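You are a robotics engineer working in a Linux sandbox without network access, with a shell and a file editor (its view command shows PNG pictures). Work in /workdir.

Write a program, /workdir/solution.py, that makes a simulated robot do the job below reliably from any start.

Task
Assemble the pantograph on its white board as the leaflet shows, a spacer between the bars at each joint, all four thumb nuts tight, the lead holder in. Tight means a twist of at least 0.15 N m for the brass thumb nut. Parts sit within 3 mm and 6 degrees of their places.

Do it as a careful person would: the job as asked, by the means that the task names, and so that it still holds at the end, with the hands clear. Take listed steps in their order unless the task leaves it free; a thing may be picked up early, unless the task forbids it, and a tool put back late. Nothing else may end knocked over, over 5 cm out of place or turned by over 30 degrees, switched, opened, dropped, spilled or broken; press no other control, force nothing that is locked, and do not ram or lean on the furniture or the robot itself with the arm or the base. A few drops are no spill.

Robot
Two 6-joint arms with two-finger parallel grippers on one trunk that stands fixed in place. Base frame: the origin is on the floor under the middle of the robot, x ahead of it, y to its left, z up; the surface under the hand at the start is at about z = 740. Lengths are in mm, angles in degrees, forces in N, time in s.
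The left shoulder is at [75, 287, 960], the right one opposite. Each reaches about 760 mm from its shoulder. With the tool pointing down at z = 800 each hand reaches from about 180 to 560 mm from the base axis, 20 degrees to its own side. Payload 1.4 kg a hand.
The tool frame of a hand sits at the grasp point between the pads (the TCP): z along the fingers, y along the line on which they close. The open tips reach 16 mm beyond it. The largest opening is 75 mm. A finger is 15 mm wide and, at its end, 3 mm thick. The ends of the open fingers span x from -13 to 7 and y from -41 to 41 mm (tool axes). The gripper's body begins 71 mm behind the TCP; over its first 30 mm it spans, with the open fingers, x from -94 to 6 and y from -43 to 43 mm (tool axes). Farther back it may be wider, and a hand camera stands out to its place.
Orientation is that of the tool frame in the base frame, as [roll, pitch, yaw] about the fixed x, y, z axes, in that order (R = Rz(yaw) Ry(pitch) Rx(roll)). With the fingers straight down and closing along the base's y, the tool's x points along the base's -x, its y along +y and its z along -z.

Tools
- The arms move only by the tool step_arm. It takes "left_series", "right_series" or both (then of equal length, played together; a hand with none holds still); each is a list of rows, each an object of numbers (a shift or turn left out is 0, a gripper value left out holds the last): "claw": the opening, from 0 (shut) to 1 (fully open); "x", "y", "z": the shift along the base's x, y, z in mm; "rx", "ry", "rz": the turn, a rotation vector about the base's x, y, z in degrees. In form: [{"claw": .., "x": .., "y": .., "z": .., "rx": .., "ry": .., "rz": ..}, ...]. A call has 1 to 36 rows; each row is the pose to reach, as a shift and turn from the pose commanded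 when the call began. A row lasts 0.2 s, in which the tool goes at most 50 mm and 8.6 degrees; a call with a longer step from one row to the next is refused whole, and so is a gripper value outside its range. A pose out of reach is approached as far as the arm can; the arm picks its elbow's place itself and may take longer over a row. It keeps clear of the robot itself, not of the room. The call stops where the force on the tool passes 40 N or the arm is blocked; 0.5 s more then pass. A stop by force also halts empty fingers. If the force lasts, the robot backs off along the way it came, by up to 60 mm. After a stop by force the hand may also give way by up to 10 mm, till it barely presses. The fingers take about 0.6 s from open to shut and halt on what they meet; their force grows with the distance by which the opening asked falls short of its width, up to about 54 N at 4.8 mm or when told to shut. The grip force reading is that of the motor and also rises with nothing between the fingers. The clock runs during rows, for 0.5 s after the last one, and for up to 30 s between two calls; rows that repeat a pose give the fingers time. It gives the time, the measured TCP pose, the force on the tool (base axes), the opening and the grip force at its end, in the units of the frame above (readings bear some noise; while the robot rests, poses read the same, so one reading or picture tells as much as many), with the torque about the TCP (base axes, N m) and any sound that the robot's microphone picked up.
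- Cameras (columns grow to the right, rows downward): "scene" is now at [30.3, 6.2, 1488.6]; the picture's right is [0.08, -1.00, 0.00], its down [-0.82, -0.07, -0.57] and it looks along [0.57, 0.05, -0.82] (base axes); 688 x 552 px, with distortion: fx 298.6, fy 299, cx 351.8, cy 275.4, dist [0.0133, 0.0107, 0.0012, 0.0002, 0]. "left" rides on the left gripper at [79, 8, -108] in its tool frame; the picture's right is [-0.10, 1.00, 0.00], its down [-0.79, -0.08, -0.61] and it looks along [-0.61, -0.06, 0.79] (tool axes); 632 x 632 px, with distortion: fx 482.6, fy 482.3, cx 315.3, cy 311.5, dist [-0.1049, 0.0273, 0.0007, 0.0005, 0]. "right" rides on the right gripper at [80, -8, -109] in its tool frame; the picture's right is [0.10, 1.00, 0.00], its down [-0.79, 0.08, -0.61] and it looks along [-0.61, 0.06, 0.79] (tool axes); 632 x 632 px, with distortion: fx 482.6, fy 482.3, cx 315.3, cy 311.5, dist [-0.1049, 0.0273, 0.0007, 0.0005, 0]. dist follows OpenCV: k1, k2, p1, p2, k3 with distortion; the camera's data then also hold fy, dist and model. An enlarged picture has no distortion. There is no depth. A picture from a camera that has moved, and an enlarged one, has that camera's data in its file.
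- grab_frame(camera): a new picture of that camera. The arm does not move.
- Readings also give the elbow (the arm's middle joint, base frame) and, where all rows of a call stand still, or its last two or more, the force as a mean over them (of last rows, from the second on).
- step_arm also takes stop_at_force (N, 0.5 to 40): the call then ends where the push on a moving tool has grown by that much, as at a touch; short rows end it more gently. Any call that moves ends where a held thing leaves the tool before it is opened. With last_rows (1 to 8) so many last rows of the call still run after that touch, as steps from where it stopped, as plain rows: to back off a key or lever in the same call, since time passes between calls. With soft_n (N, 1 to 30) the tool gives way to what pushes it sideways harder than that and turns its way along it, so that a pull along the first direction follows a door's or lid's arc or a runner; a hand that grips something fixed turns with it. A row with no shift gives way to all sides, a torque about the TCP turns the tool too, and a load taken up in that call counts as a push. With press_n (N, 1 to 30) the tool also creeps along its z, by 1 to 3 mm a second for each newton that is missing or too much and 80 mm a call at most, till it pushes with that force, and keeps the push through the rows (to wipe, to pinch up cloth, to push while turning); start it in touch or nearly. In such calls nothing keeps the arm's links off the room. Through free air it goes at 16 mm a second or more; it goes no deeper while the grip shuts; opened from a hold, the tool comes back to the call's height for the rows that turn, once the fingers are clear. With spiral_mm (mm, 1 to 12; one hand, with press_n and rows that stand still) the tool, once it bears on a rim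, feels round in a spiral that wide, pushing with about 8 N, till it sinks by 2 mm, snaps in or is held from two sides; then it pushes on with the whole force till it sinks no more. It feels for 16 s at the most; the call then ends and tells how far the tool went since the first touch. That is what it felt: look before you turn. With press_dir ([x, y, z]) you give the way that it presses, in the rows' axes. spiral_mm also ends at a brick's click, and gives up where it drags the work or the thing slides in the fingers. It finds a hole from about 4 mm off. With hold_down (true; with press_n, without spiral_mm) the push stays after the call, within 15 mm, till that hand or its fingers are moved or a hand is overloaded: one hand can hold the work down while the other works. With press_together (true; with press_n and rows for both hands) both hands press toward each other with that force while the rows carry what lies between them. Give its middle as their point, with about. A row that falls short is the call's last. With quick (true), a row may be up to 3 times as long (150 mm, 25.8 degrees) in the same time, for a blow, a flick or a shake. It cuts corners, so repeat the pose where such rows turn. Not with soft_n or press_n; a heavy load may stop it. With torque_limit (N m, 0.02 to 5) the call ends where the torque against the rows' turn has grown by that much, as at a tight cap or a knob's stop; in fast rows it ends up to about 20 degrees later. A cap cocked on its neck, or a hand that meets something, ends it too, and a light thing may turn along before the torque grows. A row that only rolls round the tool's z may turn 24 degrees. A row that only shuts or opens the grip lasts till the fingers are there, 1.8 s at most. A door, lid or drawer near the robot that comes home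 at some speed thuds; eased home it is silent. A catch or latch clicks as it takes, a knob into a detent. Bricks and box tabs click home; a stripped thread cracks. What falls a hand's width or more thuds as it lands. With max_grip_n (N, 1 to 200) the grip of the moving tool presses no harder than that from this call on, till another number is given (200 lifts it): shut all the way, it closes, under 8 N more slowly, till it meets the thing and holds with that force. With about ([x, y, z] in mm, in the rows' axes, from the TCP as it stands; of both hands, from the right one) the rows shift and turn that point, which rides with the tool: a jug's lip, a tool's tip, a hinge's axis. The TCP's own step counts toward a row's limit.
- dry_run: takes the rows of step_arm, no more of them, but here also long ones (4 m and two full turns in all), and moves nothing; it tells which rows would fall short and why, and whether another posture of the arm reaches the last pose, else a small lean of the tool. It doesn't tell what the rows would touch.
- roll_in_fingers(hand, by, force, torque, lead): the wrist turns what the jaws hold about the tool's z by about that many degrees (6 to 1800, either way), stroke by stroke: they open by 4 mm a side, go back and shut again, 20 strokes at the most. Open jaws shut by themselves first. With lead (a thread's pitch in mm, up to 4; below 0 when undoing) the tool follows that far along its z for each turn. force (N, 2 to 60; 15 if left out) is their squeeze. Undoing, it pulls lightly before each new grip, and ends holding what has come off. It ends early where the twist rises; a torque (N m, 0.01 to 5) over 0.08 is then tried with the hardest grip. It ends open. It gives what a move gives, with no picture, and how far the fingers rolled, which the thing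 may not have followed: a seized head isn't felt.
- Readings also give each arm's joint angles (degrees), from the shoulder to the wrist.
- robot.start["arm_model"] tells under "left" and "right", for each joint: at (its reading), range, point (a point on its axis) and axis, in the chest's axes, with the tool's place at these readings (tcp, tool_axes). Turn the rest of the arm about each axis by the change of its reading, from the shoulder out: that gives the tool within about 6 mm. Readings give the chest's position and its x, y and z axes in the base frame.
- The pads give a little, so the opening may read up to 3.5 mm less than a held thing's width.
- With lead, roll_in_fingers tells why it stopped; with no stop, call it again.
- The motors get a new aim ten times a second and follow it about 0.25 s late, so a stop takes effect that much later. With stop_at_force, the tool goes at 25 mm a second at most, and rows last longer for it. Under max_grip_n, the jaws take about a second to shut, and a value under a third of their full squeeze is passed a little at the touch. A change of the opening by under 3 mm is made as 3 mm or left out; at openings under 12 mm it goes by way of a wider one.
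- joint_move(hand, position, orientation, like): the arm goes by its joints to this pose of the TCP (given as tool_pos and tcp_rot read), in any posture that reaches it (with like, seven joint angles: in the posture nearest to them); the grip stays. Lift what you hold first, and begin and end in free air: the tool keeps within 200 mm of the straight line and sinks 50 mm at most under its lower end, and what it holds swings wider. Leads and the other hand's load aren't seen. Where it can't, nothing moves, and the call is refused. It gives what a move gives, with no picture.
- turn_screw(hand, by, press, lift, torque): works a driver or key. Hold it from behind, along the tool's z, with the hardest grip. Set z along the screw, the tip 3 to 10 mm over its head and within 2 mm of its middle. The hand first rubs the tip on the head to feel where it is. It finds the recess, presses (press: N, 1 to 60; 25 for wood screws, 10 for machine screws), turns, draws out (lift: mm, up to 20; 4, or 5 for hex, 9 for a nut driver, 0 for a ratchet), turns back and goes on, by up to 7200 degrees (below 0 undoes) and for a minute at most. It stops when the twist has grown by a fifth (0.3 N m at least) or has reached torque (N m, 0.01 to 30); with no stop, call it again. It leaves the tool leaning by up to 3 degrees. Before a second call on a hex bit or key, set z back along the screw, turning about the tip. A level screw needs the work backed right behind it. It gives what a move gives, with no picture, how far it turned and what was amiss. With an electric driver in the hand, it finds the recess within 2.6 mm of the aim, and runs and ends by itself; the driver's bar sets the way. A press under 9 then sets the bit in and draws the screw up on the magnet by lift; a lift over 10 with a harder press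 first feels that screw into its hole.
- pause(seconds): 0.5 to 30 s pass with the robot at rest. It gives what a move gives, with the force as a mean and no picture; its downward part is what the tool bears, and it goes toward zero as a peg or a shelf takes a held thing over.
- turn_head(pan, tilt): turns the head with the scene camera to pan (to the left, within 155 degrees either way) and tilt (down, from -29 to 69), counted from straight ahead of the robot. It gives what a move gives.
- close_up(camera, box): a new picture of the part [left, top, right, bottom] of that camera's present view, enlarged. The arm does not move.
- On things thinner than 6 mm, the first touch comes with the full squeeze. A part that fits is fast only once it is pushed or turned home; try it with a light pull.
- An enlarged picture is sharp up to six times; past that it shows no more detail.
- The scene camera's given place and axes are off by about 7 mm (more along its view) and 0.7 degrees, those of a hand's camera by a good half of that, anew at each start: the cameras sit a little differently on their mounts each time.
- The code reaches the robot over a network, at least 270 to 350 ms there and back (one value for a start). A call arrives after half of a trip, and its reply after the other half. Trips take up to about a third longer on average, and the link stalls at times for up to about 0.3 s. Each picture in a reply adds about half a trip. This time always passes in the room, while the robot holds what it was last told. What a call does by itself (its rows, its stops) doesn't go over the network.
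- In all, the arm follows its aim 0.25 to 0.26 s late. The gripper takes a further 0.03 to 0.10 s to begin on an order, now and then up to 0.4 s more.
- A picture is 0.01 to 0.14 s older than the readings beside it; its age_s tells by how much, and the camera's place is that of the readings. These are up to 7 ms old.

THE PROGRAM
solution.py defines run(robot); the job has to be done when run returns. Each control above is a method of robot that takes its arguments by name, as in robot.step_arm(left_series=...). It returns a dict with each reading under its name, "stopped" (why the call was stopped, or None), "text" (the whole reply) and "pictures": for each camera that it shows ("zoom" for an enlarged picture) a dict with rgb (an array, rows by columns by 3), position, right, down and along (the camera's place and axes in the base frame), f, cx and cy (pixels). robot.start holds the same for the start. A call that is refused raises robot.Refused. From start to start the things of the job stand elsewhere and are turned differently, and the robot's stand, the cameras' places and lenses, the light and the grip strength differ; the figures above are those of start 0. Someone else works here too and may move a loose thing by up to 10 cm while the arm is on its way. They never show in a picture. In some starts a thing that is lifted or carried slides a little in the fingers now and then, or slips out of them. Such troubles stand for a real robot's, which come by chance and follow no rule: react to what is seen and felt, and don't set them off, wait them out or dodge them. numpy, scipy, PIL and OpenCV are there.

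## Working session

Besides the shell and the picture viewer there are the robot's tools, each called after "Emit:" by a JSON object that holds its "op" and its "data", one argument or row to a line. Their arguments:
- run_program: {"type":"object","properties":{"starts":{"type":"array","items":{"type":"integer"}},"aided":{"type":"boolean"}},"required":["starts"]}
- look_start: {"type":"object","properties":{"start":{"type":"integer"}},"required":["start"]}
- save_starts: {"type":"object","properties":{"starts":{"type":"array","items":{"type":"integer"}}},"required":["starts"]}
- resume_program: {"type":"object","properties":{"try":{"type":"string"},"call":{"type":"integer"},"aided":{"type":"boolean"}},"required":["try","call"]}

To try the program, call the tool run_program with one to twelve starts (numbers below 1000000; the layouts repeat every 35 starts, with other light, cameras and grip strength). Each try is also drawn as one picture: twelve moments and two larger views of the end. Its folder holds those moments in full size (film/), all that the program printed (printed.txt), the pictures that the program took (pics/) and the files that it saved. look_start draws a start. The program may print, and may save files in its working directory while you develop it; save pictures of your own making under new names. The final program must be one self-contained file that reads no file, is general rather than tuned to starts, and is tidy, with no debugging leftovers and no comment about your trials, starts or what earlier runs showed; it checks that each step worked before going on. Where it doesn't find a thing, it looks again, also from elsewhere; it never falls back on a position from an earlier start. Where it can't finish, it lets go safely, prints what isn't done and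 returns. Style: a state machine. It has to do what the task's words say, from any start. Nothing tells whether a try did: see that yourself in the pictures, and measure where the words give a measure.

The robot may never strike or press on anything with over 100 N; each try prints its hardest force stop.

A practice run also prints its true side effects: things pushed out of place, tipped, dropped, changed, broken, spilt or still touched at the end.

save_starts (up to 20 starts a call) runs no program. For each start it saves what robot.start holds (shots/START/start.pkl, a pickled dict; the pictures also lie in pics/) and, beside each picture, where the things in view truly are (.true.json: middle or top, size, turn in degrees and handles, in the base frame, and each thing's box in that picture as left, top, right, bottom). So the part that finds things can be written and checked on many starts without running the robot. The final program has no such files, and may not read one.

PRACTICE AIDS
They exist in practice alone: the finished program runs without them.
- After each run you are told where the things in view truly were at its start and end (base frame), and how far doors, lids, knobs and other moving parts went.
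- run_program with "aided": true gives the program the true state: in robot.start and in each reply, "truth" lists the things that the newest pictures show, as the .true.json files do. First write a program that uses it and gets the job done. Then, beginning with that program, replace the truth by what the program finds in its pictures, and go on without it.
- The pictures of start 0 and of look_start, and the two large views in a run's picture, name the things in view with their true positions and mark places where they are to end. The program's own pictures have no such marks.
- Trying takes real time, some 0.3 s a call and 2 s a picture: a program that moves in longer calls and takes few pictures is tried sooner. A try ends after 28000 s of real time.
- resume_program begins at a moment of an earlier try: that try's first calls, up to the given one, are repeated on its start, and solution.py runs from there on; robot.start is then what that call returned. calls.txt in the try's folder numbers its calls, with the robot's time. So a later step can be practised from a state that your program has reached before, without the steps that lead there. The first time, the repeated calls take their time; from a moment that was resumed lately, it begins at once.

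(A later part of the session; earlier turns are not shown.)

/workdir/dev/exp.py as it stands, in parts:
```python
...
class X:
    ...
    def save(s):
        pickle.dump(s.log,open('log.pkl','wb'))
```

```bash
cd /workdir; awk -F'[][ ]' '$2>=368 && $2<=440' runs/031_start24/log.txt | grep -v "search\|merit" | cut -c1-230 | head -90
```

```text
[368 670s]   pressed [-0.4 -0.  -0.6  0.2 -0.2  0.1] F[0.5, 0.2, 2.0] T[-0.03, 0.05, -0.01] gap 21.1
[371 674s] == CHECK real 1279 cpu 96
[372 674s] mounted short pale bar [-0.1  0.1 -0.1  0.   0.1  0.1] 0.98 422 truth [453.0, 189.0, 781.0] tilt 0 yaw 33.0 d [ 0.7  1.2 -0.1] mytilt 0.1
[372 674s] == CHOOSE real 1280 cpu 96
[372 674s] == FETCH real 1282 cpu 98
[372 674s] FETCH long blue bar from top to pencil left cost 5.14 at [499.1 543.6 766.1] lean 9.96 width 22 skew 0 slack 0.0 roll 0.0 margin 37.48
[372 674s]   viewpoint 0.0 0.0 0.0 1418 1418 1857
[374 681s] loose long blue bar [ 0.3 -0.1 -0.3  0.  -0.  -0.1] 0.96 479 truth [503.0, 543.0, 764.0] tilt 0 yaw 0.0 d [-2.7  1.5 -0.2] mytilt 0.1
[376 685s]    settle [-1.2  1.   1.   0.1  0.2  0.2]
[378 687s] gripped 20.8 [ 0.3  0.   0.1 -0.2  0.1 -0.3]
[380 689s] load long blue bar [-0.7  0.1  0.  -0.  -0.1 -0. ] 1.0 382 truth [502.0, 543.0, 807.0] tilt 0 yaw 0.0 d [-1.6  0.2  0.7] mytilt 0.1
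[380 689s] == CARRY real 1301 cpu 99
[380 689s] CARRY False [387.1 465.  754. ] lean 9.86
[381 692s] TEXT step_arm ['stopped in row 6 (left hand): the held thing left the tool; the commanded pose is now the measured one']
[381 692s] TROUBLE CARRY the part slipped out of the fingers
[381 692s] == RECOVER real 1304 cpu 99
[383 695s] == SURVEY real 1307 cpu 99
[386 699s] board 0.9 1946 [-0.9 -1.7 -0.   0.   0.  -0.1]
[387 699s] mat 0.89 726 [-1.  -1.4 -0.  -0.   0.  -0.1]
[388 699s] mat 0.97 451 [-1.5 -0.6 -0.   0.   0.  -0.1]
[389 699s]   seen long blue bar 0.92 [449.1 510.6 766.1] 0.2 -17.24 False
[389 699s] == CHOOSE real 1326 cpu 104
[389 699s] == FETCH real 1326 cpu 104
[389 699s] FETCH long blue bar from top to pencil left cost 3.25 at [449.1 510.6 766.1] lean 0.2 width 22 skew 0 slack 0.0 roll 0.0 margin 16.56
[389 699s]   viewpoint 0.0 0.0 0.0 1033 1033 1327
[391 710s] loose long blue bar [ 6.8 -7.4  0.6 -0.  -0.  -2.1] 0.32 551 truth [454.0, 510.0, 764.0] tilt 7 yaw -22.0 d [ 4.6 -7.1  0.7] mytilt 0.2
[393 715s]   seen long blue bar 0.79 [450.6 510.6 765.7] 0.14 160.86 False
[393 715s] == CHOOSE real 1340 cpu 106
[393 715s] == FETCH real 1340 cpu 106
[393 715s] FETCH long blue bar from top to pencil left cost 0.63 at [450.6 510.6 765.7] lean 0.14 width 22 skew 0 slack 0.0 roll 0.0 margin 38.84
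[393 715s]   viewpoint 0.0 0.0 0.0 1355 1355 1483
[395 721s] loose long blue bar [-1.   1.3  0.1  0.   0.  -2.5] 0.65 458 truth [454.0, 510.0, 764.0] tilt 7 yaw -22.0 d [-1.8  1.6 -0.3] mytilt 0.1
[397 725s]    settle [ 0.9 -0.7  1.5  0.  -0.1  0.1]
[399 727s] gripped 20.8 [ 0.  -0.1  0.1 -0.   0.  -0.1]
[401 729s] load long blue bar [-1.9  0.1  5.6 -0.4 -5.6 -0.2] 0.73 274 truth [454.0, 510.0, 810.0] tilt 6 yaw -22.0 d [-1.   1.3 -0.7] mytilt 5.6
[401 729s] == CARRY real 1356 cpu 107
[401 729s] CARRY True [492.5  98.  783. ] lean 5.6
[403 734s] load long blue bar [ 0.1  0.   0.1 -0.  -0.1 -0. ] 0.75 274 truth [497.0, 98.0, 815.0] tilt 2 yaw 33.0 d [0.7 0.1 0.8] mytilt 0.3
[403 734s] == INSERT real 1364 cpu 107
[404 734s] board [-0.5 -0.5 -0.6  0.   0.   0. ] 0.88 672
[404 734s]   line (0, 0) 19.0 [[1.5, 0.3, 13.8], [1.0, 1.1, 12.8]] [ 0.2 -0.2 -0.3]
[406 738s] board [-0.8 -0.9 -0.8  0.   0.  -0.1] 0.87 605
[406 738s]   line (0, 0) 19.0 [[0.1, 1.2, 1.0], [0.7, 0.3, 0.8]] [ 0.  -0.   0.3]
[408 740s] board [-0.  -0.  -0.7  0.   0.  -0. ] 0.88 612
[408 740s]   line (0, 0) 19.0 [[0.2, 0.8, 0.8], [0.7, -0.1, 0.6]] [-0.  -0.1  0.3]
[410 743s] board [ 0.4  0.1 -0.7 -0.   0.  -0. ] 0.87 536
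[410 743s]   line (0, 0) 19.0 [[-0.4, -1.0, -1.0], [-1.0, -0.1, -1.1]] [ 0.1  0.  -0.3]
[412 746s] board [-0.1  0.3 -0.7 -0.  -0.   0. ] 0.89 633
[412 746s]   line (0, 0) 19.0 [[0.1, 0.1, -0.0], [0.3, -0.1, -0.0]] [0.1 0.  0.1]
[414 749s] load long blue bar [ 0. -0.  0. -0. -0.  0.] 0.77 274 truth [496.0, 97.0, 795.0] tilt 1 yaw 33.0 d [ 1.1  0.6 -0.2] mytilt 0.0
[414 749s]   step 12.67 over 1.86 off [ 0.2 -0.3 14.5 -0.  -0.   0.1] F[-1.7, 2.1, 2.5] T[-0.04, 0.12, 0.01] gap 20.8
[416 752s] load long blue bar [-0.  -0.   0.1 -0.  -0.  -0. ] 0.76 274 truth [493.0, 95.0, 792.0] tilt 1 yaw 33.0 d [ 1.3  0.5 -0.6] mytilt 1.1
[416 752s]   step 6.33 over 6.79 off [-2.6 -2.4 11.  -0.9  0.7  0.2] F[2.4, 1.4, 6.7] T[-0.12, 0.27, 0.01] gap 20.8
[418 754s] load long blue bar [ 0.  0.  0. -0.  0. -0.] 0.76 274 truth [496.0, 96.0, 795.0] tilt 1 yaw 33.0 d [1.2 0.2 1.1] mytilt 0.3
[419 754s] board [ 0.2  0.3 -0.3  0.  -0.   0. ] 0.93 624
[419 754s]   line (0, 0) 13.12 [[-0.1, -1.8, -1.3], [0.2, -2.2, -0.2]] [-0.3  0.1  0.1]
[421 757s] board [ 0.2 -0.5 -0.1  0.  -0.  -0. ] 0.93 727
[421 757s]   line (0, 0) 13.12 [[-0.3, 1.2, -0.5], [-0.0, 0.7, 0.6]] [-0.2  0.2  0.2]
[423 759s] board [-0.1  0.1 -0.1  0.   0.  -0. ] 0.93 714
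[423 759s]   line (0, 0) 13.12 [[-0.1, -0.7, -0.2], [-0.9, 0.6, -1.1]] [ 0.2 -0.2 -0.4]
[425 762s] board [-0.1  0.1 -0.1 -0.   0.   0. ] 0.9 745
[425 762s]   line (0, 0) 13.12 [[0.2, 1.7, 0.7], [0.2, 1.7, 0.2]] [ 0.2 -0.   0. ]
[427 765s] board [ 0.  -0.1 -0.1 -0.   0.  -0. ] 0.89 729
[427 765s]   line (0, 0) 13.12 [[-0.3, 0.2, 0.3], [-0.2, 0.1, -0.2]] [ 0.2 -0.   0. ]
[429 768s] load long blue bar [-0. -0.  0. -0.  0.  0.] 0.77 274 truth [495.0, 96.0, 793.0] tilt 1 yaw 33.0 d [ 0.5  0.2 -0.9] mytilt 0.7
[429 768s]   step 6.56 over 5.98 off [-1.5 -1.7 11.3 -0.5  0.4  0.1] F[-1.1, 1.9, 5.3] T[-0.08, 0.19, -0.02] gap 20.8
[431 770s] load long blue bar [ 0.   0.   0.  -0.   0.1 -0. ] 0.77 274 truth [496.0, 96.0, 795.0] tilt 1 yaw 33.0 d [0.8 0.5 0.9] mytilt 0.3
[432 770s] board [-0.2 -0.1 -0.5  0.   0.  -0. ] 0.87 602
[432 770s]   line (1.2, 0) 12.54 [[-1.0, -0.9, -0.6], [-1.0, -0.9, 0.4]] [-0.2  0.2  0. ]
[434 773s] board [ 0.3  0.2 -0.2  0.  -0.   0. ] 0.92 707
[434 773s]   line (1.2, 0) 12.54 [[-1.0, 0.2, -0.5], [-1.0, 0.1, 0.4]] [-0.1  0.2  0. ]
[436 776s] board [ 0.1  0.  -0.4  0.  -0.   0. ] 0.92 663
[436 776s]   line (1.2, 0) 12.54 [[-0.2, 0.5, -0.9], [-0.2, 0.5, -0.2]] [-0.   0.2  0. ]
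[438 779s] load long blue bar [-0.  -0.   0.   0.   0.1 -0. ] 0.75 274 truth [496.0, 96.0, 792.0] tilt 1 yaw 33.0 d [ 0.9  0.4 -0.1] mytilt 0.7
[438 779s]   step 6.27 over 6.4 off [-0.1 -1.5 11.3 -0.5  0.5  0. ] F[2.0, 0.0, 5.4] T[-0.11, 0.25, 0.0] gap 20.8
[440 780s] load long blue bar [ 0.   0.  -0.   0.   0.1 -0. ] 0.76 274 truth [498.0, 97.0, 795.0] tilt 1 yaw 33.0 d [0.6 0.1 0.9] mytilt 0.2
```

```bash
cd /workdir; awk -F'[][ ]' '$2>=530 && $2<=600' runs/031_start24/log.txt | grep -v "search\|merit" | cut -c1-230 | head -70
```

```text
[530 892s] board [-0.1  0.3 -0.1 -0.  -0.  -0. ] 0.93 743
[530 892s]   line (-1.2, 1) 11.96 [[0.1, -0.0, -0.4], [0.1, 0.0, -0.8]] [ 0.1 -0.1 -0. ]
[532 895s] load long blue bar [ 0.   0.  -0.1  0.   0.1 -0.1] 0.7 291 truth [495.0, 98.0, 791.0] tilt 2 yaw 33.0 d [0.  0.2 0.3] mytilt 0.6
[532 895s]   step 5.98 over 5.45 off [-1.9  0.3 10.4 -0.5  0.3  0.2] F[-0.5, 2.3, 5.4] T[-0.16, 0.19, 0.02] gap 20.8
[534 897s] load long blue bar [-0.   0.  -0.   0.   0.1 -0. ] 0.7 291 truth [495.0, 99.0, 792.0] tilt 2 yaw 33.0 d [0.8 0.2 1.8] mytilt 0.3
[534 897s] TROUBLE INSERT the long blue bar does not go in
[534 897s] == RECOVER real 2085 cpu 127
[538 909s] == SURVEY real 2108 cpu 127
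[541 913s] board 0.91 1947 [-0.9 -1.2 -0.   0.  -0.  -0. ]
[542 913s] mat 0.89 726 [-1.  -1.4 -0.  -0.   0.  -0.1]
[543 913s] mat 0.98 451 [-1.5 -0.6 -0.   0.   0.  -0.1]
[544 913s]   seen long blue bar 0.92 [448.5 510.4 766.1] 0.19 -16.91 False
[544 913s] == CHOOSE real 2126 cpu 131
[544 913s] == FETCH real 2126 cpu 131
[544 913s] FETCH long blue bar from top to pencil left cost 4.38 at [448.5 510.4 766.1] lean 0.19 width 22 skew 0 slack 0.0 roll 0.0 margin 16.85
[544 913s]   viewpoint 0.0 0.0 0.0 1033 1033 1327
[546 923s] loose long blue bar [ 8.9 -7.2  0.7 -0.  -0.1 -2.3] 0.32 559 truth [454.0, 510.0, 764.0] tilt 7 yaw -22.0 d [ 6.3 -7.6  0.8] mytilt 0.2
[548 926s]   seen long blue bar 0.85 [449.6 511.7 765.6] 0.09 -20.45 False
[548 926s] TROUBLE FETCH the long blue bar is not where it was
[548 926s] == RECOVER real 2140 cpu 132
[548 926s] == SURVEY real 2140 cpu 132
[551 931s] board 0.91 1947 [-0.9 -1.2 -0.   0.  -0.  -0. ]
[552 931s] mat 0.89 726 [-1.  -1.4 -0.  -0.   0.  -0.1]
[553 931s] mat 0.98 451 [-1.5 -0.6 -0.   0.   0.  -0.1]
[554 931s]   seen long blue bar 0.92 [448.5 510.4 766.1] 0.19 -16.92 False
[554 931s] == CHOOSE real 2156 cpu 136
[554 931s] == FETCH real 2156 cpu 136
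[554 931s] FETCH long blue bar from top to pencil left cost 5.09 at [448.5 510.4 766.1] lean 11.96 width 22 skew 0 slack 0.0 roll 0.0 margin 12.4
[554 931s]   viewpoint 0.0 0.0 0.0 1056 1056 1217
[556 941s] loose long blue bar [ 0.1  1.   0.1 -0.  -0.  -4.6] 0.75 358 truth [454.0, 510.0, 764.0] tilt 7 yaw -22.0 d [-2.6  0.6  0.1] mytilt 0.2
[558 945s]    settle [ 0.5 -1.2  2.4 -0.1 -0.2  0.3]
[561 949s] gripped 21.1 [-0.5  3.3 -0.3  1.   0.4 -0.4]
[563 951s] load long blue bar [-0.3  0.1  0.8  0.1 -6.3 -0.6] 0.98 332 truth [454.0, 511.0, 809.0] tilt 6 yaw -21.0 d [-1.6 -0.1  0.2] mytilt 5.7
[563 951s] == CARRY real 2175 cpu 137
[563 951s] CARRY True [492.5  98.5 783. ] lean 18.27
[565 957s] load long blue bar [-0.   0.   0.1 -0.   0.1  0. ] 1.0 332 truth [494.0, 99.0, 813.0] tilt 1 yaw -147.0 d [1.6 1.  1.4] mytilt 0.4
[565 957s] == INSERT real 2185 cpu 137
[566 957s] board [ 0.7  0.4 -0.1 -0.  -0.  -0.2] 0.88 902
[566 957s]   line (0, 0) 19.0 [[-2.4, 2.3, 10.7], [-1.6, 1.1, 12.1]] [-0.1  0.3  0.4]
[568 960s] board [-0.6 -0.7 -0.3 -0.  -0.  -0.1] 0.89 854
[568 960s]   line (0, 0) 19.0 [[1.5, 0.3, 2.3], [1.2, 0.8, 2.2]] [ 0.2  0.1 -0.1]
[570 963s] board [ 0.1  0.1 -0.2 -0.  -0.   0. ] 0.89 1046
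[570 963s]   line (0, 0) 19.0 [[0.1, -0.6, 0.2], [-0.2, -0.2, -0.3]] [ 0.  -0.2 -0.1]
[572 966s] load long blue bar [ 0.  -0.   0.  -0.   0.   0.1] 1.0 331 truth [496.0, 98.0, 793.0] tilt 0 yaw -147.0 d [0.8 0.1 0.9] mytilt 0.4
[572 966s]   step 12.67 over 1.13 off [-0.1  0.2 13.1  0.2 -0.3 -0.2] F[0.3, -0.2, 0.1] T[0.0, 0.01, 0.0] gap 21.1
[574 969s] load long blue bar [ 0. -0. -0. -0.  0.  0.] 0.99 331 truth [496.0, 98.0, 787.0] tilt 0 yaw -147.0 d [0.6 0.  0.8] mytilt 0.4
[574 969s]   step 6.33 over 1.39 off [-0.3  0.1  7.   0.2 -0.3 -0.2] F[0.2, 0.8, 1.0] T[-0.02, -0.01, 0.04] gap 21.1
[576 972s] load long blue bar [ 0. -0. -0. -0.  0.  0.] 0.98 331 truth [496.0, 97.0, 781.0] tilt 0 yaw -147.0 d [1.1 0.5 0.7] mytilt 0.4
[576 972s]   step 0.0 over 1.73 off [ 0.2 -0.3  0.9  0.2 -0.4 -0.2] F[1.0, -0.2, 2.0] T[-0.01, 0.12, -0.03] gap 21.1
[577 974s]   pressed [ 0.7 -1.7 -0.2  0.1 -0.5 -0.2] F[0.0, -0.4, 4.6] T[-0.11, 0.3, 0.05] gap 21.1
[580 978s] == CHECK real 2256 cpu 139
[581 978s] mounted long blue bar [-0.9 -0.2  0.1 -0.   0.1 -0.2] 1.0 322 truth [496.0, 98.0, 781.0] tilt 0 yaw -147.0 d [1.6 0.5 0.1] mytilt 0.1
[581 978s] == CHOOSE real 2259 cpu 139
[581 978s] == FETCH real 2260 cpu 141
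[581 978s] FETCH thumb nut on the top joint left cost 0.59 at [394.3 -73.8 757.5] lean 20.05 width 25.0 skew 0 slack 0.0 roll 0.0 margin 50.86
[581 978s]   viewpoint 0.0 0.0 0.0 297 297 300
[583 984s] loose thumb nut [20.9 -1.6  3.   0.1  0.1 -0. ] 0.25 245 truth [443.0, -91.0, 755.0] tilt 0 yaw -89.0 d [-21.9  14.6   3.5] mytilt 0.1
[586 997s]   seen thumb nut 0.87 [438.4 -89.4 757.5] 0.05 -1.18 False
[586 997s] == CHOOSE real 2285 cpu 142
[586 997s] == FETCH real 2286 cpu 142
[586 997s] FETCH thumb nut on the top joint left cost 0.65 at [ 394.3 -128.8  757.5] lean 20.07 width 25.0 skew 0 slack 0.0 roll 0.0 margin 29.91
[587 1004s]   viewpoint 0.0 0.0 0.0 297 297 300
[589 1011s] loose thumb nut [-1.   1.8  1.8  0.   0.   0. ] 0.94 298 truth [443.0, -91.0, 755.0] tilt 0 yaw -89.0 d [-43.4 -37.2   2.3] mytilt 0.0
[591 1016s]    settle [ 0.6  0.2  2.3  0.2 -0.2  0.1]
[593 1018s] gripped 23.5 [-0.2 -0.7 -0.2  0.  -0.2 -0.1]
[595 1020s] load thumb nut [-1.7  0.2  0.2 -0.2 -0.1  0.1] 0.99 204 truth [443.0, -91.0, 755.0] tilt 0 yaw -89.0 d [-43.8 -37.8  57. ] mytilt 0.2
[595 1020s] == CARRY real 2312 cpu 143
[595 1020s] CARRY True [584.2 156.9 798.5] lean 19.9
[597 1024s] load thumb nut [ 0.1  0.  -0.2 -0.1  0.   0. ] 1.0 204 truth [443.0, -91.0, 755.0] tilt 0 yaw -89.0 d [143.6 248.5  62.2] mytilt 0.3
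[597 1024s] == INSERT real 2321 cpu 143
```

```bash
cd /workdir; f(){ awk -F'[][ ]' -v a=$2 -v b=$3 '$2>=a && $2<=b' runs/031_start$1/log.txt | grep -v "merit" | cut -c1-230; echo; }; f 28 141 175 | grep -v " board\|line"; f 28 538 575| grep -v "search"; f 30 0 50 | grep -v "seen\|search"
```

```text
[141 305s]     search 1.0 0.91 [ 0.1  0.3  0.8 -0.  -0.   0.2]
[143 310s]     search 1.0 0.94 [ 1.6 -1.9  0.1 -0.  -0.  -0.3]
[145 313s]     search 1.0 0.9 [-0.3  0.2  0.3 -0.  -0.   0. ]
[146 316s]   step 0.0 over 0.61 off [-0.7  2.6  0.6  0.1 -0.4  0. ] F[0.2, 1.8, 1.6] T[0.02, 0.05, 0.01] gap 4.3
[147 317s]   pressed [-0.2  2.4  0.6 -0.1 -0.7  0.2] F[0.0, 3.4, 3.0] T[-0.01, 0.04, -0.02] gap 4.3
[150 321s] == CHECK real 568 cpu 58
[151 321s]     search 1.0 0.32 [ 2.9 -1.5 -0.   0.2  0.3 -0.1]
[151 321s]     search 0.75 0.31 [-0.3  0.7  7.5 -1.1 -0.6 -0.4]
[151 321s] mounted black pivot [ 2.9 -1.5 -0.   0.2  0.3 -0.1] 0.32 141 truth [396.0, 66.0, 777.0] tilt 30 yaw 9.0 d [ 8.9 -6.1 -3.5] mytilt 0.4
[153 324s]     search 1.0 0.81 [-0.1  0.3  0.3 -0.   0.   0. ]
[154 324s]     search 1.0 0.3 [ 2.9 -1.2 -0.   0.2  0.2 -0.3]
[154 324s]     search 0.75 0.24 [-0.5 -0.4  6.4  1.9 -0.8 -0.8]
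[154 324s] mounted black pivot [ 2.9 -1.2 -0.   0.2  0.2 -0.3] 0.3 169 truth [396.0, 66.0, 777.0] tilt 30 yaw 9.0 d [ 8.9 -5.9 -3.5] mytilt 0.3
[154 324s] TROUBLE CHECK the black pivot does not sit in its place
[154 324s] == RECOVER real 579 cpu 59
[154 324s] == SURVEY real 579 cpu 59
[158 334s] mat 0.73 726 [-1.2 -0.7 -0.  -0.   0.  -0.1]
[159 334s] mat 0.94 451 [-1.3 -0.2  0.  -0.  -0.   0. ]
[160 334s]   seen black pivot 0.66 [404.   50.9 770.7] 29.07 142.58 False
[160 334s] == CHOOSE real 605 cpu 64
[160 334s] == FETCH real 606 cpu 65
[160 334s] FETCH black pivot in the left pocket left cost 0.4 at [404.   50.9 770.7] lean 17.09 width 6 skew 0 slack 0.0 roll -0.02 margin 64.34
[160 334s]   viewpoint 0.0 0.0 0.0 422 422 447
[162 348s]     search 1.0 0.66 [-0.6  2.9 -0.3 -2.  -1.9 -0.4]
[162 348s] loose black pivot [-0.6  2.9 -0.3 -2.  -1.9 -0.4] 0.66 249 truth [396.0, 66.0, 777.0] tilt 30 yaw 9.0 d [-3.6  2.9  5.7] mytilt 31.8
[165 353s] gripped 4.1 [0.  0.1 0.2 0.  0.1 0.1]
[167 355s]     search 1.0 0.47 [ 0.9 -0.5  0.7  0.1 -0.1 -0.1]
[167 355s]     search 0.75 0.67 [-1.  -0.   6.9  0.4 -1.2  0.1]
[167 355s] load black pivot [-1.  -0.   6.9  0.4 -1.2  0.1] 0.67 276 truth [396.0, 66.0, 826.0] tilt 31 yaw 10.0 d [-0.2  0.2 -0. ] mytilt 32.9
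[167 355s] == CARRY real 629 cpu 66
[167 355s] CARRY True [406.8  50.9 759. ] lean 13.24
[169 360s]     search 1.0 0.64 [-0.1 -0.   0.1  0.   0.  -0. ]
[169 360s]     search 0.75 0.9 [  1.7  -0.1   5.5   0.8 -14.9   0. ]
[169 360s] load black pivot [  1.7  -0.1   5.5   0.8 -14.9   0. ] 0.9 116 truth [401.0, 59.0, 829.0] tilt 1 yaw -86.0 d [ 1.1  0.1 -4. ] mytilt 15.3
[169 360s] CARRY True [406.8  50.9 759. ] lean 28.14
[171 368s]     search 1.0 0.85 [-0.1  0.   0.1  0.1  0.   0.1]
[171 368s] load black pivot [-0.1  0.   0.1  0.1  0.   0.1] 0.85 117 truth [402.0, 63.0, 832.0] tilt 16 yaw 94.0 d [-1.2 -1.5 -2.6] mytilt 0.3
[171 368s] == INSERT real 652 cpu 67
[172 368s]     search 1.0 0.88 [-1.4 -0.8  0.6 -0.   0.   0.1]
[174 372s]     search 1.0 0.82 [-0.4 -1.6  0.5 -0.   0.  -0.2]

[539 1159s]   stroke 2201.95 True F[-1.2, -1.0, 1.1] T[-0.17, 0.15, -0.12] gap 23.8 [0. 0. 0. 0. 0. 0.]
[539 1159s] == TIGHTEN real 2799 cpu 121
[541 1168s]   stroke 2213.88 True F[-0.5, -0.4, 0.4] T[0.03, -0.03, -0.02] gap 23.5 [0. 0. 0. 0. 0. 0.]
[543 1172s]   stroke 2214.92 True F[2.4, 2.1, 2.1] T[0.05, 0.16, -0.03] gap 23.5 [0. 0. 0. 0. 0. 0.]
[546 1175s] mounted thumb nut [ 1.8 -2.1  1.4  0.1 -0.1 -0. ] 0.92 297 truth [401.0, 61.0, 790.0] tilt 0 yaw -83.0 d [ 1.7 -1.8  1.9] mytilt 0.1
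[546 1175s] == CHOOSE real 2848 cpu 122
[546 1175s] == FETCH real 2849 cpu 122
[546 1175s] FETCH thumb nut on the right joint right cost 0.06 at [ 303.5 -345.3  757.5] lean 0.09 width 25.0 skew 0 slack 0.0 roll -0.0 margin 41.76
[546 1175s]   viewpoint 0.0 0.0 0.0 294 294 299
[548 1182s] loose thumb nut [ 0.6  0.7  3.  -0.  -0.1 -0. ] 0.94 295 truth [401.0, 61.0, 790.0] tilt 0 yaw -83.0 d [-103.8 -395.4  -31.5] mytilt 0.2
[551 1187s] gripped 0.0 [-0.6  0.2 -0.3  0.1  0.   0.3]
[552 1189s] TROUBLE FETCH the fingers missed the thumb nut
[552 1189s] == RECOVER real 2862 cpu 123
[552 1189s] == SURVEY real 2862 cpu 123
[555 1193s] board 0.88 2229 [-1.  -0.6 -0.  -0.  -0.  -0.2]
[556 1193s] mat 0.76 726 [-1.2 -0.7 -0.  -0.   0.  -0.1]
[557 1193s] mat 0.95 451 [-1.4 -0.2  0.  -0.  -0.  -0. ]
[558 1193s]   seen thumb nut 0.92 [ 330.7 -415.1  757.5] 0.14 0.18 False
[558 1193s] == CHOOSE real 2879 cpu 125
[558 1193s] == FETCH real 2880 cpu 125
[558 1193s] FETCH thumb nut on the right joint right cost 0.06 at [ 303.6 -290.2  757.5] lean 0.08 width 25.0 skew 0 slack 0.0 roll -0.0 margin 41.36
[558 1193s]   viewpoint 0.0 0.0 0.0 295 295 299
[560 1202s] loose thumb nut [ 0.   0.4  2.9  0.  -0.   0. ] 0.88 294 truth [299.0, -280.0, 755.0] tilt 0 yaw -90.0 d [-1.9  0.7  3.4] mytilt 0.1
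[563 1207s] gripped 23.5 [ 0.4  0.2 -0.3  0.   0.2  0.3]
[565 1208s] load thumb nut [-0.6 -0.2  0.9  0.2 -0.3 -0. ] 1.0 204 truth [299.0, -281.0, 808.0] tilt 1 yaw -90.0 d [-2.2  1.7  2.1] mytilt 0.3
[565 1208s] == CARRY real 2895 cpu 126
[565 1208s] CARRY True [413.2 -70.8 798.5] lean 0.4
[567 1212s] load thumb nut [ 0.  -0.  -0.   0.2  0.1  0. ] 1.0 204 truth [401.0, 61.0, 790.0] tilt 0 yaw -83.0 d [   6.7 -121.2   27.9] mytilt 0.2
[567 1212s] == INSERT real 2902 cpu 126
[568 1212s] board [-0.5  2.7  0.3  0.  -0.   0.2] 0.93 1670
[568 1212s]   line (0, 0) 13.0 [[1.0, -2.4, 11.1], [1.0, -2.4, 11.1]] [-0.2 -0.1  0.2]
[570 1216s] board [ 1.1 -1.4  0.2  0.  -0.  -0.2] 0.95 1302
[570 1216s]   line (0, 0) 13.0 [[-0.5, 1.6, 0.9], [-0.5, 1.6, 0.9]] [-0.1  0.2 -0.2]
[572 1219s] board [ 0.3 -0.3  0.2  0.  -0.  -0. ] 0.93 1700
[572 1219s]   line (0, 0) 13.0 [[0.0, 0.3, -0.1], [0.0, 0.3, -0.1]] [-0.1  0.1 -0.2]
[573 1222s]   step 6.0 over 1.11 off [-1.9  0.3  7.1  0.3  0.1  0.1] F[1.9, 0.3, 4.1] T[-0.04, 0.0, 0.0] gap 23.5
[574 1224s]   pressed [-2.   0.5  6.8  0.3  0.2  0.1] F[-0.6, -0.9, 5.7] T[-0.08, -0.01, -0.01] gap 23.5

[0 0s] {'OPENBLAS_NUM_THREADS': '1', 'OMP_NUM_THREADS': '1'} 2
[0 0s] == SURVEY real 0 cpu 1
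[5 10s] board 0.9 959 [-2.  -1.3  0.4 -0.2 -0.1 -0.2]
[6 10s] mat 0.83 726 [-1.8 -1.8 -0.  -0.   0.  -0.1]
[7 10s] mat 0.9 450 [-2.1 -0.6 -0.   0.   0.  -0.1]
[8 10s] == CALIBRATE real 68 cpu 16
[13 37s] left mount [-3.6 -0.5  5.3 -0.  -0.  -0.1] 0.82 300
[15 39s] left sight [31.6 -4.1 -6.3  1.8  2.  -2.3] [0.7 0.6 0.4 0.2 0.3 0.2] 0.88 540
[27 91s] left sight [53.7 -4.4  0.7  0.5  0.2  5. ] [0.7 0.6 0.5 0.3 0.3 0.2] 0.96 583
[35 129s] left error [ 72.9  66.2   1.7   3.4  -2.5  -3.8   3.9   2.   -3.2   0.9  -1.    9.2   0.    0.1   0.1   1.    0.2   0.    3.9 -10.6  -1.1   0.7   2.4   1.2] {'scene': array([214., 202., 188.])}
[35 129s] TROUBLE CALIBRATE the left camera did not find the board often enough
[35 129s] == RECOVER real 295 cpu 74
[35 129s] == SURVEY real 295 cpu 74
[38 140s] board 0.91 967 [-1.4 -1.5  0.   0.  -0.  -0.1]
[39 140s] mat 0.83 726 [-1.8 -1.8 -0.  -0.   0.  -0.1]
[40 140s] mat 0.91 450 [-2.1 -0.6 -0.   0.   0.  -0.1]
[41 140s] == CALIBRATE real 316 cpu 78
[43 152s] left sight [-47.6  -5.3   1.4  -0.3  -0.7  -2. ] [0.5 0.6 0.4 0.2 0.2 0.1] 0.86 638
[45 159s] left sight [ 0.2  0.2 -0.1 -0.   0.1  0.2] [0.4 0.5 0.4 0.2 0.2 0.1] 0.93 647
[47 163s] left sight [ 2.7 -2.4  0.5 -0.4  0.  -0.1] [0.4 0.4 0.3 0.2 0.2 0.1] 0.94 413
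[49 168s] left sight [-0.8 -0.4 -1.4  0.   0.1 -0. ] [0.7 0.4 0.6 0.2 0.2 0.3] 0.93 734
```

```bash
cd /workdir; f(){ awk -F'[][ ]' -v a=$2 -v b=$3 '$2>=a && $2<=b' runs/031_start$1/log.txt | grep -v "merit" | cut -c1-230; echo; }; f 34 128 195 | grep -v " board\|line\|search"; f 34 562 590 | grep -v " board"
```

```text
[128 263s] == CHECK real 443 cpu 50
[129 263s] mounted black pivot [ 0.3  0.9  0.2 -0.2  0.1  0.1] 0.71 345 truth [629.0, 0.0, 773.0] tilt 0 yaw 93.0 d [0.1 1.1 0.7] mytilt 0.3
[129 263s] == CHOOSE real 445 cpu 51
[129 263s] == FETCH real 445 cpu 51
[129 263s] FETCH black pivot in the left pocket right cost 1.09 at [ 527.2 -203.2  758. ] lean 35.01 width 6 skew 0 slack 0.0 roll -0.0 margin 58.95
[129 263s]   viewpoint 0.0 0.0 0.0 447 447 449
[131 267s] loose black pivot [ 1.5  1.8 -0.2  0.   0.1 -2. ] 0.86 447 truth [539.0, -190.0, 772.0] tilt 0 yaw 19.0 d [2.8 1.4 0.3] mytilt 0.0
[133 271s]    settle [-0.3 -0.2  1.6  0.3 -0.   0. ]
[135 274s] gripped 4.3 [ 0.3 -0.9 -0.2 -0.2  0.1  0. ]
[137 275s] load black pivot [ 0.7 -0.1  1.1  0.1 -0.2 -0.1] 0.75 311 truth [541.0, -190.0, 826.0] tilt 0 yaw 19.0 d [ 2.5  3.  -0.1] mytilt 0.1
[137 275s] == CARRY real 462 cpu 52
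[137 275s] CARRY True [527.   43.6 759. ] lean 34.84
[139 279s] load black pivot [ 0.  0. -0.  0. -0. -0.] 0.66 310 truth [535.0, 55.0, 832.0] tilt 0 yaw 3.0 d [-0.3  2.3 -1.4] mytilt 0.1
[139 279s] == INSERT real 470 cpu 52
[147 292s]   step 0.0 over -0.07 off [ 0.7  0.7 -0.1  0.2 -0.4  0.5] F[1.4, 0.7, -1.3] T[-0.01, 0.02, 0.01] gap 4.3
[148 293s]   pressed [ 1.   0.3 -1.6  0.3 -0.3  0.5] F[-2.1, -0.7, 0.4] T[-0.01, -0.02, 0.03] gap 4.3
[151 297s] == CHECK real 503 cpu 53
[152 297s] mounted black pivot [-0.6  1.  -0.1 -0.4  0.  -0. ] 0.65 345 truth [536.0, 57.0, 773.0] tilt 0 yaw 3.0 d [-0.8  0.4  0.4] mytilt 0.4
[152 297s] == CHOOSE real 505 cpu 53
[152 297s] == FETCH real 506 cpu 54
[152 297s] FETCH black pivot in the right pocket right cost 8.15 at [ 490.  -488.8  750. ] lean 0.11 width 20 skew 0 slack 0.0 roll -0.0 margin 27.4
[152 297s]   viewpoint 0.0 0.0 0.0 336 336 424
[154 305s] loose black pivot [ 0.9  2.2 -1.1 -0.   0.  -0.3] 0.87 338 truth [507.0, -490.0, 750.0] tilt 90 yaw 8.0 d [ 4.3  1.9 -1.1] mytilt 89.9
[156 309s]    settle [ 0.6 -0.1  2.6 -0.1 -0.   0.1]
[158 312s] gripped 0.0 [-0.7  0.1  0.1 -0.   0.1  0. ]
[159 313s] TROUBLE FETCH the fingers missed the black pivot
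[159 313s] == RECOVER real 524 cpu 55
[159 313s] == SURVEY real 524 cpu 55
[163 318s] mat 0.81 726 [-1.3 -1.2 -0.  -0.   0.  -0. ]
[164 318s] mat 0.96 450 [-1.4 -0.2  0.  -0.  -0.   0. ]
[165 318s]   seen black pivot 0.89 [ 454.2 -500.3  750. ] 89.91 -82.13 False
[165 318s] == CHOOSE real 544 cpu 59
[165 318s] == FETCH real 548 cpu 63
[165 318s] FETCH black pivot in the right pocket right cost 8.69 at [ 454.2 -500.3  750. ] lean 0.1 width 6 skew 0 slack 0.0 roll -0.0 margin 29.8
[165 318s]   viewpoint 0.0 0.0 0.0 347 347 421
[167 332s] loose black pivot [ 1.4  3.9 -0.4 -0.   0.  -0.1] 0.8 315 truth [471.0, -502.0, 750.0] tilt 90 yaw 8.0 d [ 4.4  3.1 -0.4] mytilt 89.9
[169 336s]    settle [ 0.1 -0.5  1.6 -0.1 -0.2  0.3]
[171 339s] gripped 4.3 [ 0.1 -0.2 -0.5 -0.   0.1 -0. ]
[173 341s] load black pivot [-0.6 -0.1  0.1  0.  -0.4 -0.1] 0.96 288 truth [469.0, -501.0, 816.0] tilt 91 yaw 8.0 d [ 4.4  2.2 -1.2] mytilt 89.6
[173 341s] == CARRY real 571 cpu 64
[173 341s] CARRY False [362.4 -65.7 750. ] lean 0.44
[175 347s] load black pivot [ 0.   0.  -0.7 -0.1  0.3 -0.1] 0.81 288 truth [375.0, -71.0, 816.0] tilt 91 yaw 19.0 d [ 0.9  0.5 -1.5] mytilt 90.4
[175 347s] == LAY_DOWN real 583 cpu 64
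[181 358s] == FETCH real 601 cpu 64
[181 358s] FETCH black pivot in the right pocket right cost 3.43 at [362.4 -65.7 750. ] lean 44.0 width 6 skew 0 slack 0.0 roll 0.0 margin 30.65
[181 358s]   viewpoint 0.0 0.0 0.0 378 378 448
[183 365s] loose black pivot [-1.2  0.2 -0.7  0.1  0.  -0. ] 0.93 378 truth [375.0, -69.0, 750.0] tilt 90 yaw 19.0 d [ 1.9  0.1 -0.7] mytilt 90.1
[186 371s] gripped 4.0 [ 0.7 -0.7 -0.2 -0.  -0.2 -0.1]
[188 373s] load black pivot [ 1.6 -0.   0.4  0.1 -0.4  0. ] 1.0 42 truth [376.0, -70.0, 815.0] tilt 90 yaw 18.0 d [0.6 2.8 0.1] mytilt 90.5
[188 373s] == CARRY real 627 cpu 65
[188 373s] CARRY True [530.9 -78.5 759. ] lean 46.39
[190 381s] load black pivot [ 0.3 -0.  -0.5 -0.1 -0.2  0. ] 0.87 45 truth [540.0, -66.0, 833.0] tilt 0 yaw -178.0 d [ 0.5  1.  -1.7] mytilt 0.3
[190 381s] == INSERT real 641 cpu 65

[562 1102s]   stroke 2206.33 True F[-1.7, -1.6, 1.8] T[-0.02, -0.01, -0.1] gap 23.2 [0. 0. 0. 0. 0. 0.]
[564 1106s]   stroke 2207.45 True F[-3.2, -2.8, 0.3] T[0.03, -0.05, -0.06] gap 23.2 [0. 0. 0. 0. 0. 0.]
[567 1110s]     search 1.0 0.93 [-1.9  3.4  0.5 -0.   0.   0. ]
[567 1110s] mounted thumb nut [-1.9  3.4  0.5 -0.   0.   0. ] 0.93 298 truth [398.0, -224.0, 755.0] tilt 0 yaw -90.0 d [228.8 227.4  36. ] mytilt 0.0
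[567 1110s] TROUBLE TIGHTEN the nut binds above its seat
[567 1110s] == RECOVER real 2761 cpu 120
[567 1110s] == SURVEY real 2761 cpu 120
[571 1117s] mat 0.88 726 [-1.2 -1.2 -0.  -0.   0.  -0. ]
[572 1117s] mat 0.96 450 [-1.5 -0.2  0.  -0.  -0.  -0. ]
[573 1117s] == CHOOSE real 2778 cpu 121
[573 1117s] == REACH_NUT real 2778 cpu 121
[573 1117s] TIGHTEN thumb nut on the top joint right 17 48.0 22.58
[575 1128s]     search 1.0 0.85 [-1.   0.  -0.4 -0.   0.1 -0.1]
[576 1131s] == RUN_DOWN real 2788 cpu 122
[578 1135s]   stroke 2208.33 True F[-4.4, -0.3, 0.3] T[0.04, -0.07, -0.08] gap 23.6 [0. 0. 0. 0. 0. 0.]
[578 1135s] == TIGHTEN real 2799 cpu 122
[580 1141s]   stroke 2210.59 True F[-4.1, -2.5, 1.8] T[0.01, 0.01, -0.08] gap 23.2 [0. 0. 0. 0. 0. 0.]
[582 1145s]   stroke 2211.19 True F[-3.3, -1.2, 0.2] T[0.01, -0.1, -0.02] gap 23.2 [0. 0. 0. 0. 0. 0.]
[585 1148s]     search 1.0 0.98 [-0.8  2.7  0.7  0.   0.   0. ]
[585 1148s] mounted thumb nut [-0.8  2.7  0.7  0.   0.   0. ] 0.98 298 truth [398.0, -224.0, 755.0] tilt 0 yaw -90.0 d [229.9 226.7  36.2] mytilt 0.0
[585 1148s] == CHOOSE real 2832 cpu 122
[585 1148s] == FETCH real 2833 cpu 123
[585 1148s] FETCH thumb nut on the left joint right cost 1.1 at [ 384.8 -346.7  757.5] lean 34.98 width 25.0 skew 0 slack 0.0 roll -0.0 margin 42.74
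[585 1148s]   viewpoint 0.0 0.0 0.0 298 298 301
[587 1154s]     search 1.0 0.91 [ 0.9 -1.   1.7  0.1 -0.  -0. ]
[587 1154s] loose thumb nut [ 0.9 -1.   1.7  0.1 -0.  -0. ] 0.91 298 truth [397.0, -334.0, 755.0] tilt 0 yaw -90.0 d [ 4.9 -3.2  2.2] mytilt 0.1
[590 1159s] gripped 23.6 [-0.4  0.1 -0.9 -0.2 -0.   0.4]
```

```bash
cd /workdir; ls runs/031_start30/ov_00[01]*; python3 - <<'EOF'
from PIL import Image
import glob
fs=['031_start30/ov_0015.jpg','031_start30/ov_0017.jpg','031_start30/ov_0019.jpg','031_start28/ov_0140.jpg','031_start28/ov_0145.jpg','031_start28/ov_0151.jpg']
W=Image.new('RGB',(632*3,632*2))
for i,f in enumerate(fs): W.paste(Image.open('runs/'+f).resize((632,632)),(632*(i%3),632*(i//3)))
W.save('/tmp/m.png')
EOF
awk -F'[][ ]' '$2>=131 && $2<=146' runs/031_start28/log.txt | grep -v "merit\|search" | cut -c1-230; sed -n 9,20p runs/031_start30/raw.txt | cut -c1-200
```

```text
runs/031_start30/ov_0008s29.jpg
runs/031_start30/ov_0008s4.jpg
runs/031_start30/ov_0008s40.jpg
runs/031_start30/ov_0008s84.jpg
runs/031_start30/ov_0013mount0.jpg
runs/031_start30/ov_0013mount1.jpg
runs/031_start30/ov_0015.jpg
runs/031_start30/ov_0017.jpg
runs/031_start30/ov_0019.jpg
[131 284s] loose black pivot [ 1.3  0.6 -0.4 -0.  -0.1 -2.6] 0.77 424 truth [478.0, -327.0, 772.0] tilt 0 yaw 119.0 d [1.5 0.9 0.1] mytilt 0.1
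[134 290s] gripped 4.3 [ 0.5  0.3  0.9 -0.1 -0.   0.1]
[136 291s] load black pivot [-0.4 -0.2  0.6  0.   0.1 -0. ] 0.68 271 truth [479.0, -328.0, 828.0] tilt 0 yaw 119.0 d [2.3 1.3 0.4] mytilt 0.3
[136 291s] == CARRY real 507 cpu 55
[136 291s] CARRY True [406.6  50.3 759. ] lean 11.89
[138 297s] load black pivot [  2.   -0.2   3.5  -1.3 -16.9  -0.2] 0.86 117 truth [403.0, 61.0, 831.0] tilt 0 yaw -177.0 d [-0.3  2.3 -3. ] mytilt 17.1
[138 297s] CARRY True [406.6  50.3 759. ] lean 28.79
[140 305s] load black pivot [-0.1  0.   0.1 -0.  -0.1 -0. ] 0.88 117 truth [401.0, 59.0, 831.0] tilt 17 yaw 4.0 d [ 1.8 -0.9 -2.5] mytilt 0.6
[140 305s] == INSERT real 534 cpu 57
[141 305s] board [ 0.1  0.3  0.8 -0.  -0.   0.2] 0.91 552
[141 305s]   line (0, 0) 6.0 [[0.6, -3.5, 45.2], [0.6, -3.5, 45.2]] [-0.2  0.6 -0.4]
[143 310s] board [ 1.6 -1.9  0.1 -0.  -0.  -0.3] 0.94 457
[143 310s]   line (0, 0) 6.0 [[-1.0, 2.6, 3.6], [-1.0, 2.6, 3.6]] [ 0.1 -0.2  0.3]
[145 313s] board [-0.3  0.2  0.3 -0.  -0.   0. ] 0.9 473
[145 313s]   line (0, 0) 6.0 [[0.5, 0.4, 0.0], [0.5, 0.4, 0.0]] [ 0.1 -0.2 -0.1]
[146 316s]   step 0.0 over 0.61 off [-0.7  2.6  0.6  0.1 -0.4  0. ] F[0.2, 1.8, 1.6] T[0.02, 0.05, 0.01] gap 4.3
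9 32.4 step_arm {'left_series': 24} [516.1, 120.9, 862.0] [-179.7, 10.0, 158.8] [-3.1, 1.6, -0.3] [0.0, -0.02, -0.04] 75.0 0.0
10 34.0 step_arm {'left_series': 4} [516.1, 120.9, 862.0] [-179.7, 10.0, 158.8] [-3.4, 0.6, -0.2] [-0.01, 0.01, -0.01] 75.0 0.2
11 34.0 close_up {'camera': 'left', 'box': [89, 56, 532, 499]}
12 36.6 step_arm {'left_series': 4} [515.8, 121.1, 861.4] [-179.7, 9.7, 158.9] [-2.5, 0.7, -0.8] [0.03, -0.01, 0.01] 19.6 0.1
13 36.6 close_up {'camera': 'left', 'box': [187, 154, 435, 402]}
14 38.9 step_arm {'left_series': 1} [515.0, 121.3, 859.8] [-179.4, 9.6, 158.9] [3.2, -1.5, -0.5] [0.02, 0.01, 0.0] 75.0 0.1
15 38.9 grab_frame {'camera': 'left'}
16 46.6 step_arm {'left_series': 8} [446.6, 38.7, 854.9] [-177.4, 15.5, -174.3] [2.4, -1.6, 1.1] [0.0, 0.01, -0.03] 75.0 0.2
17 46.6 grab_frame {'camera': 'left'}
18 56.0 step_arm {'left_series': 14} [451.6, 66.8, 852.1] [178.7, -6.1, 114.0] [-3.4, 2.8, -0.1] [-0.04, -0.11, 0.03] 75.0 0.0
19 56.0 grab_frame {'camera': 'left'}
20 65.5 step_arm {'left_series': 14} [488.4, 100.7, 854.0] [-176.9, 36.6, 159.7] [1.9, -1.5, 0.7] [0.04, 0.02, 0.01] 75.0 0.1
```

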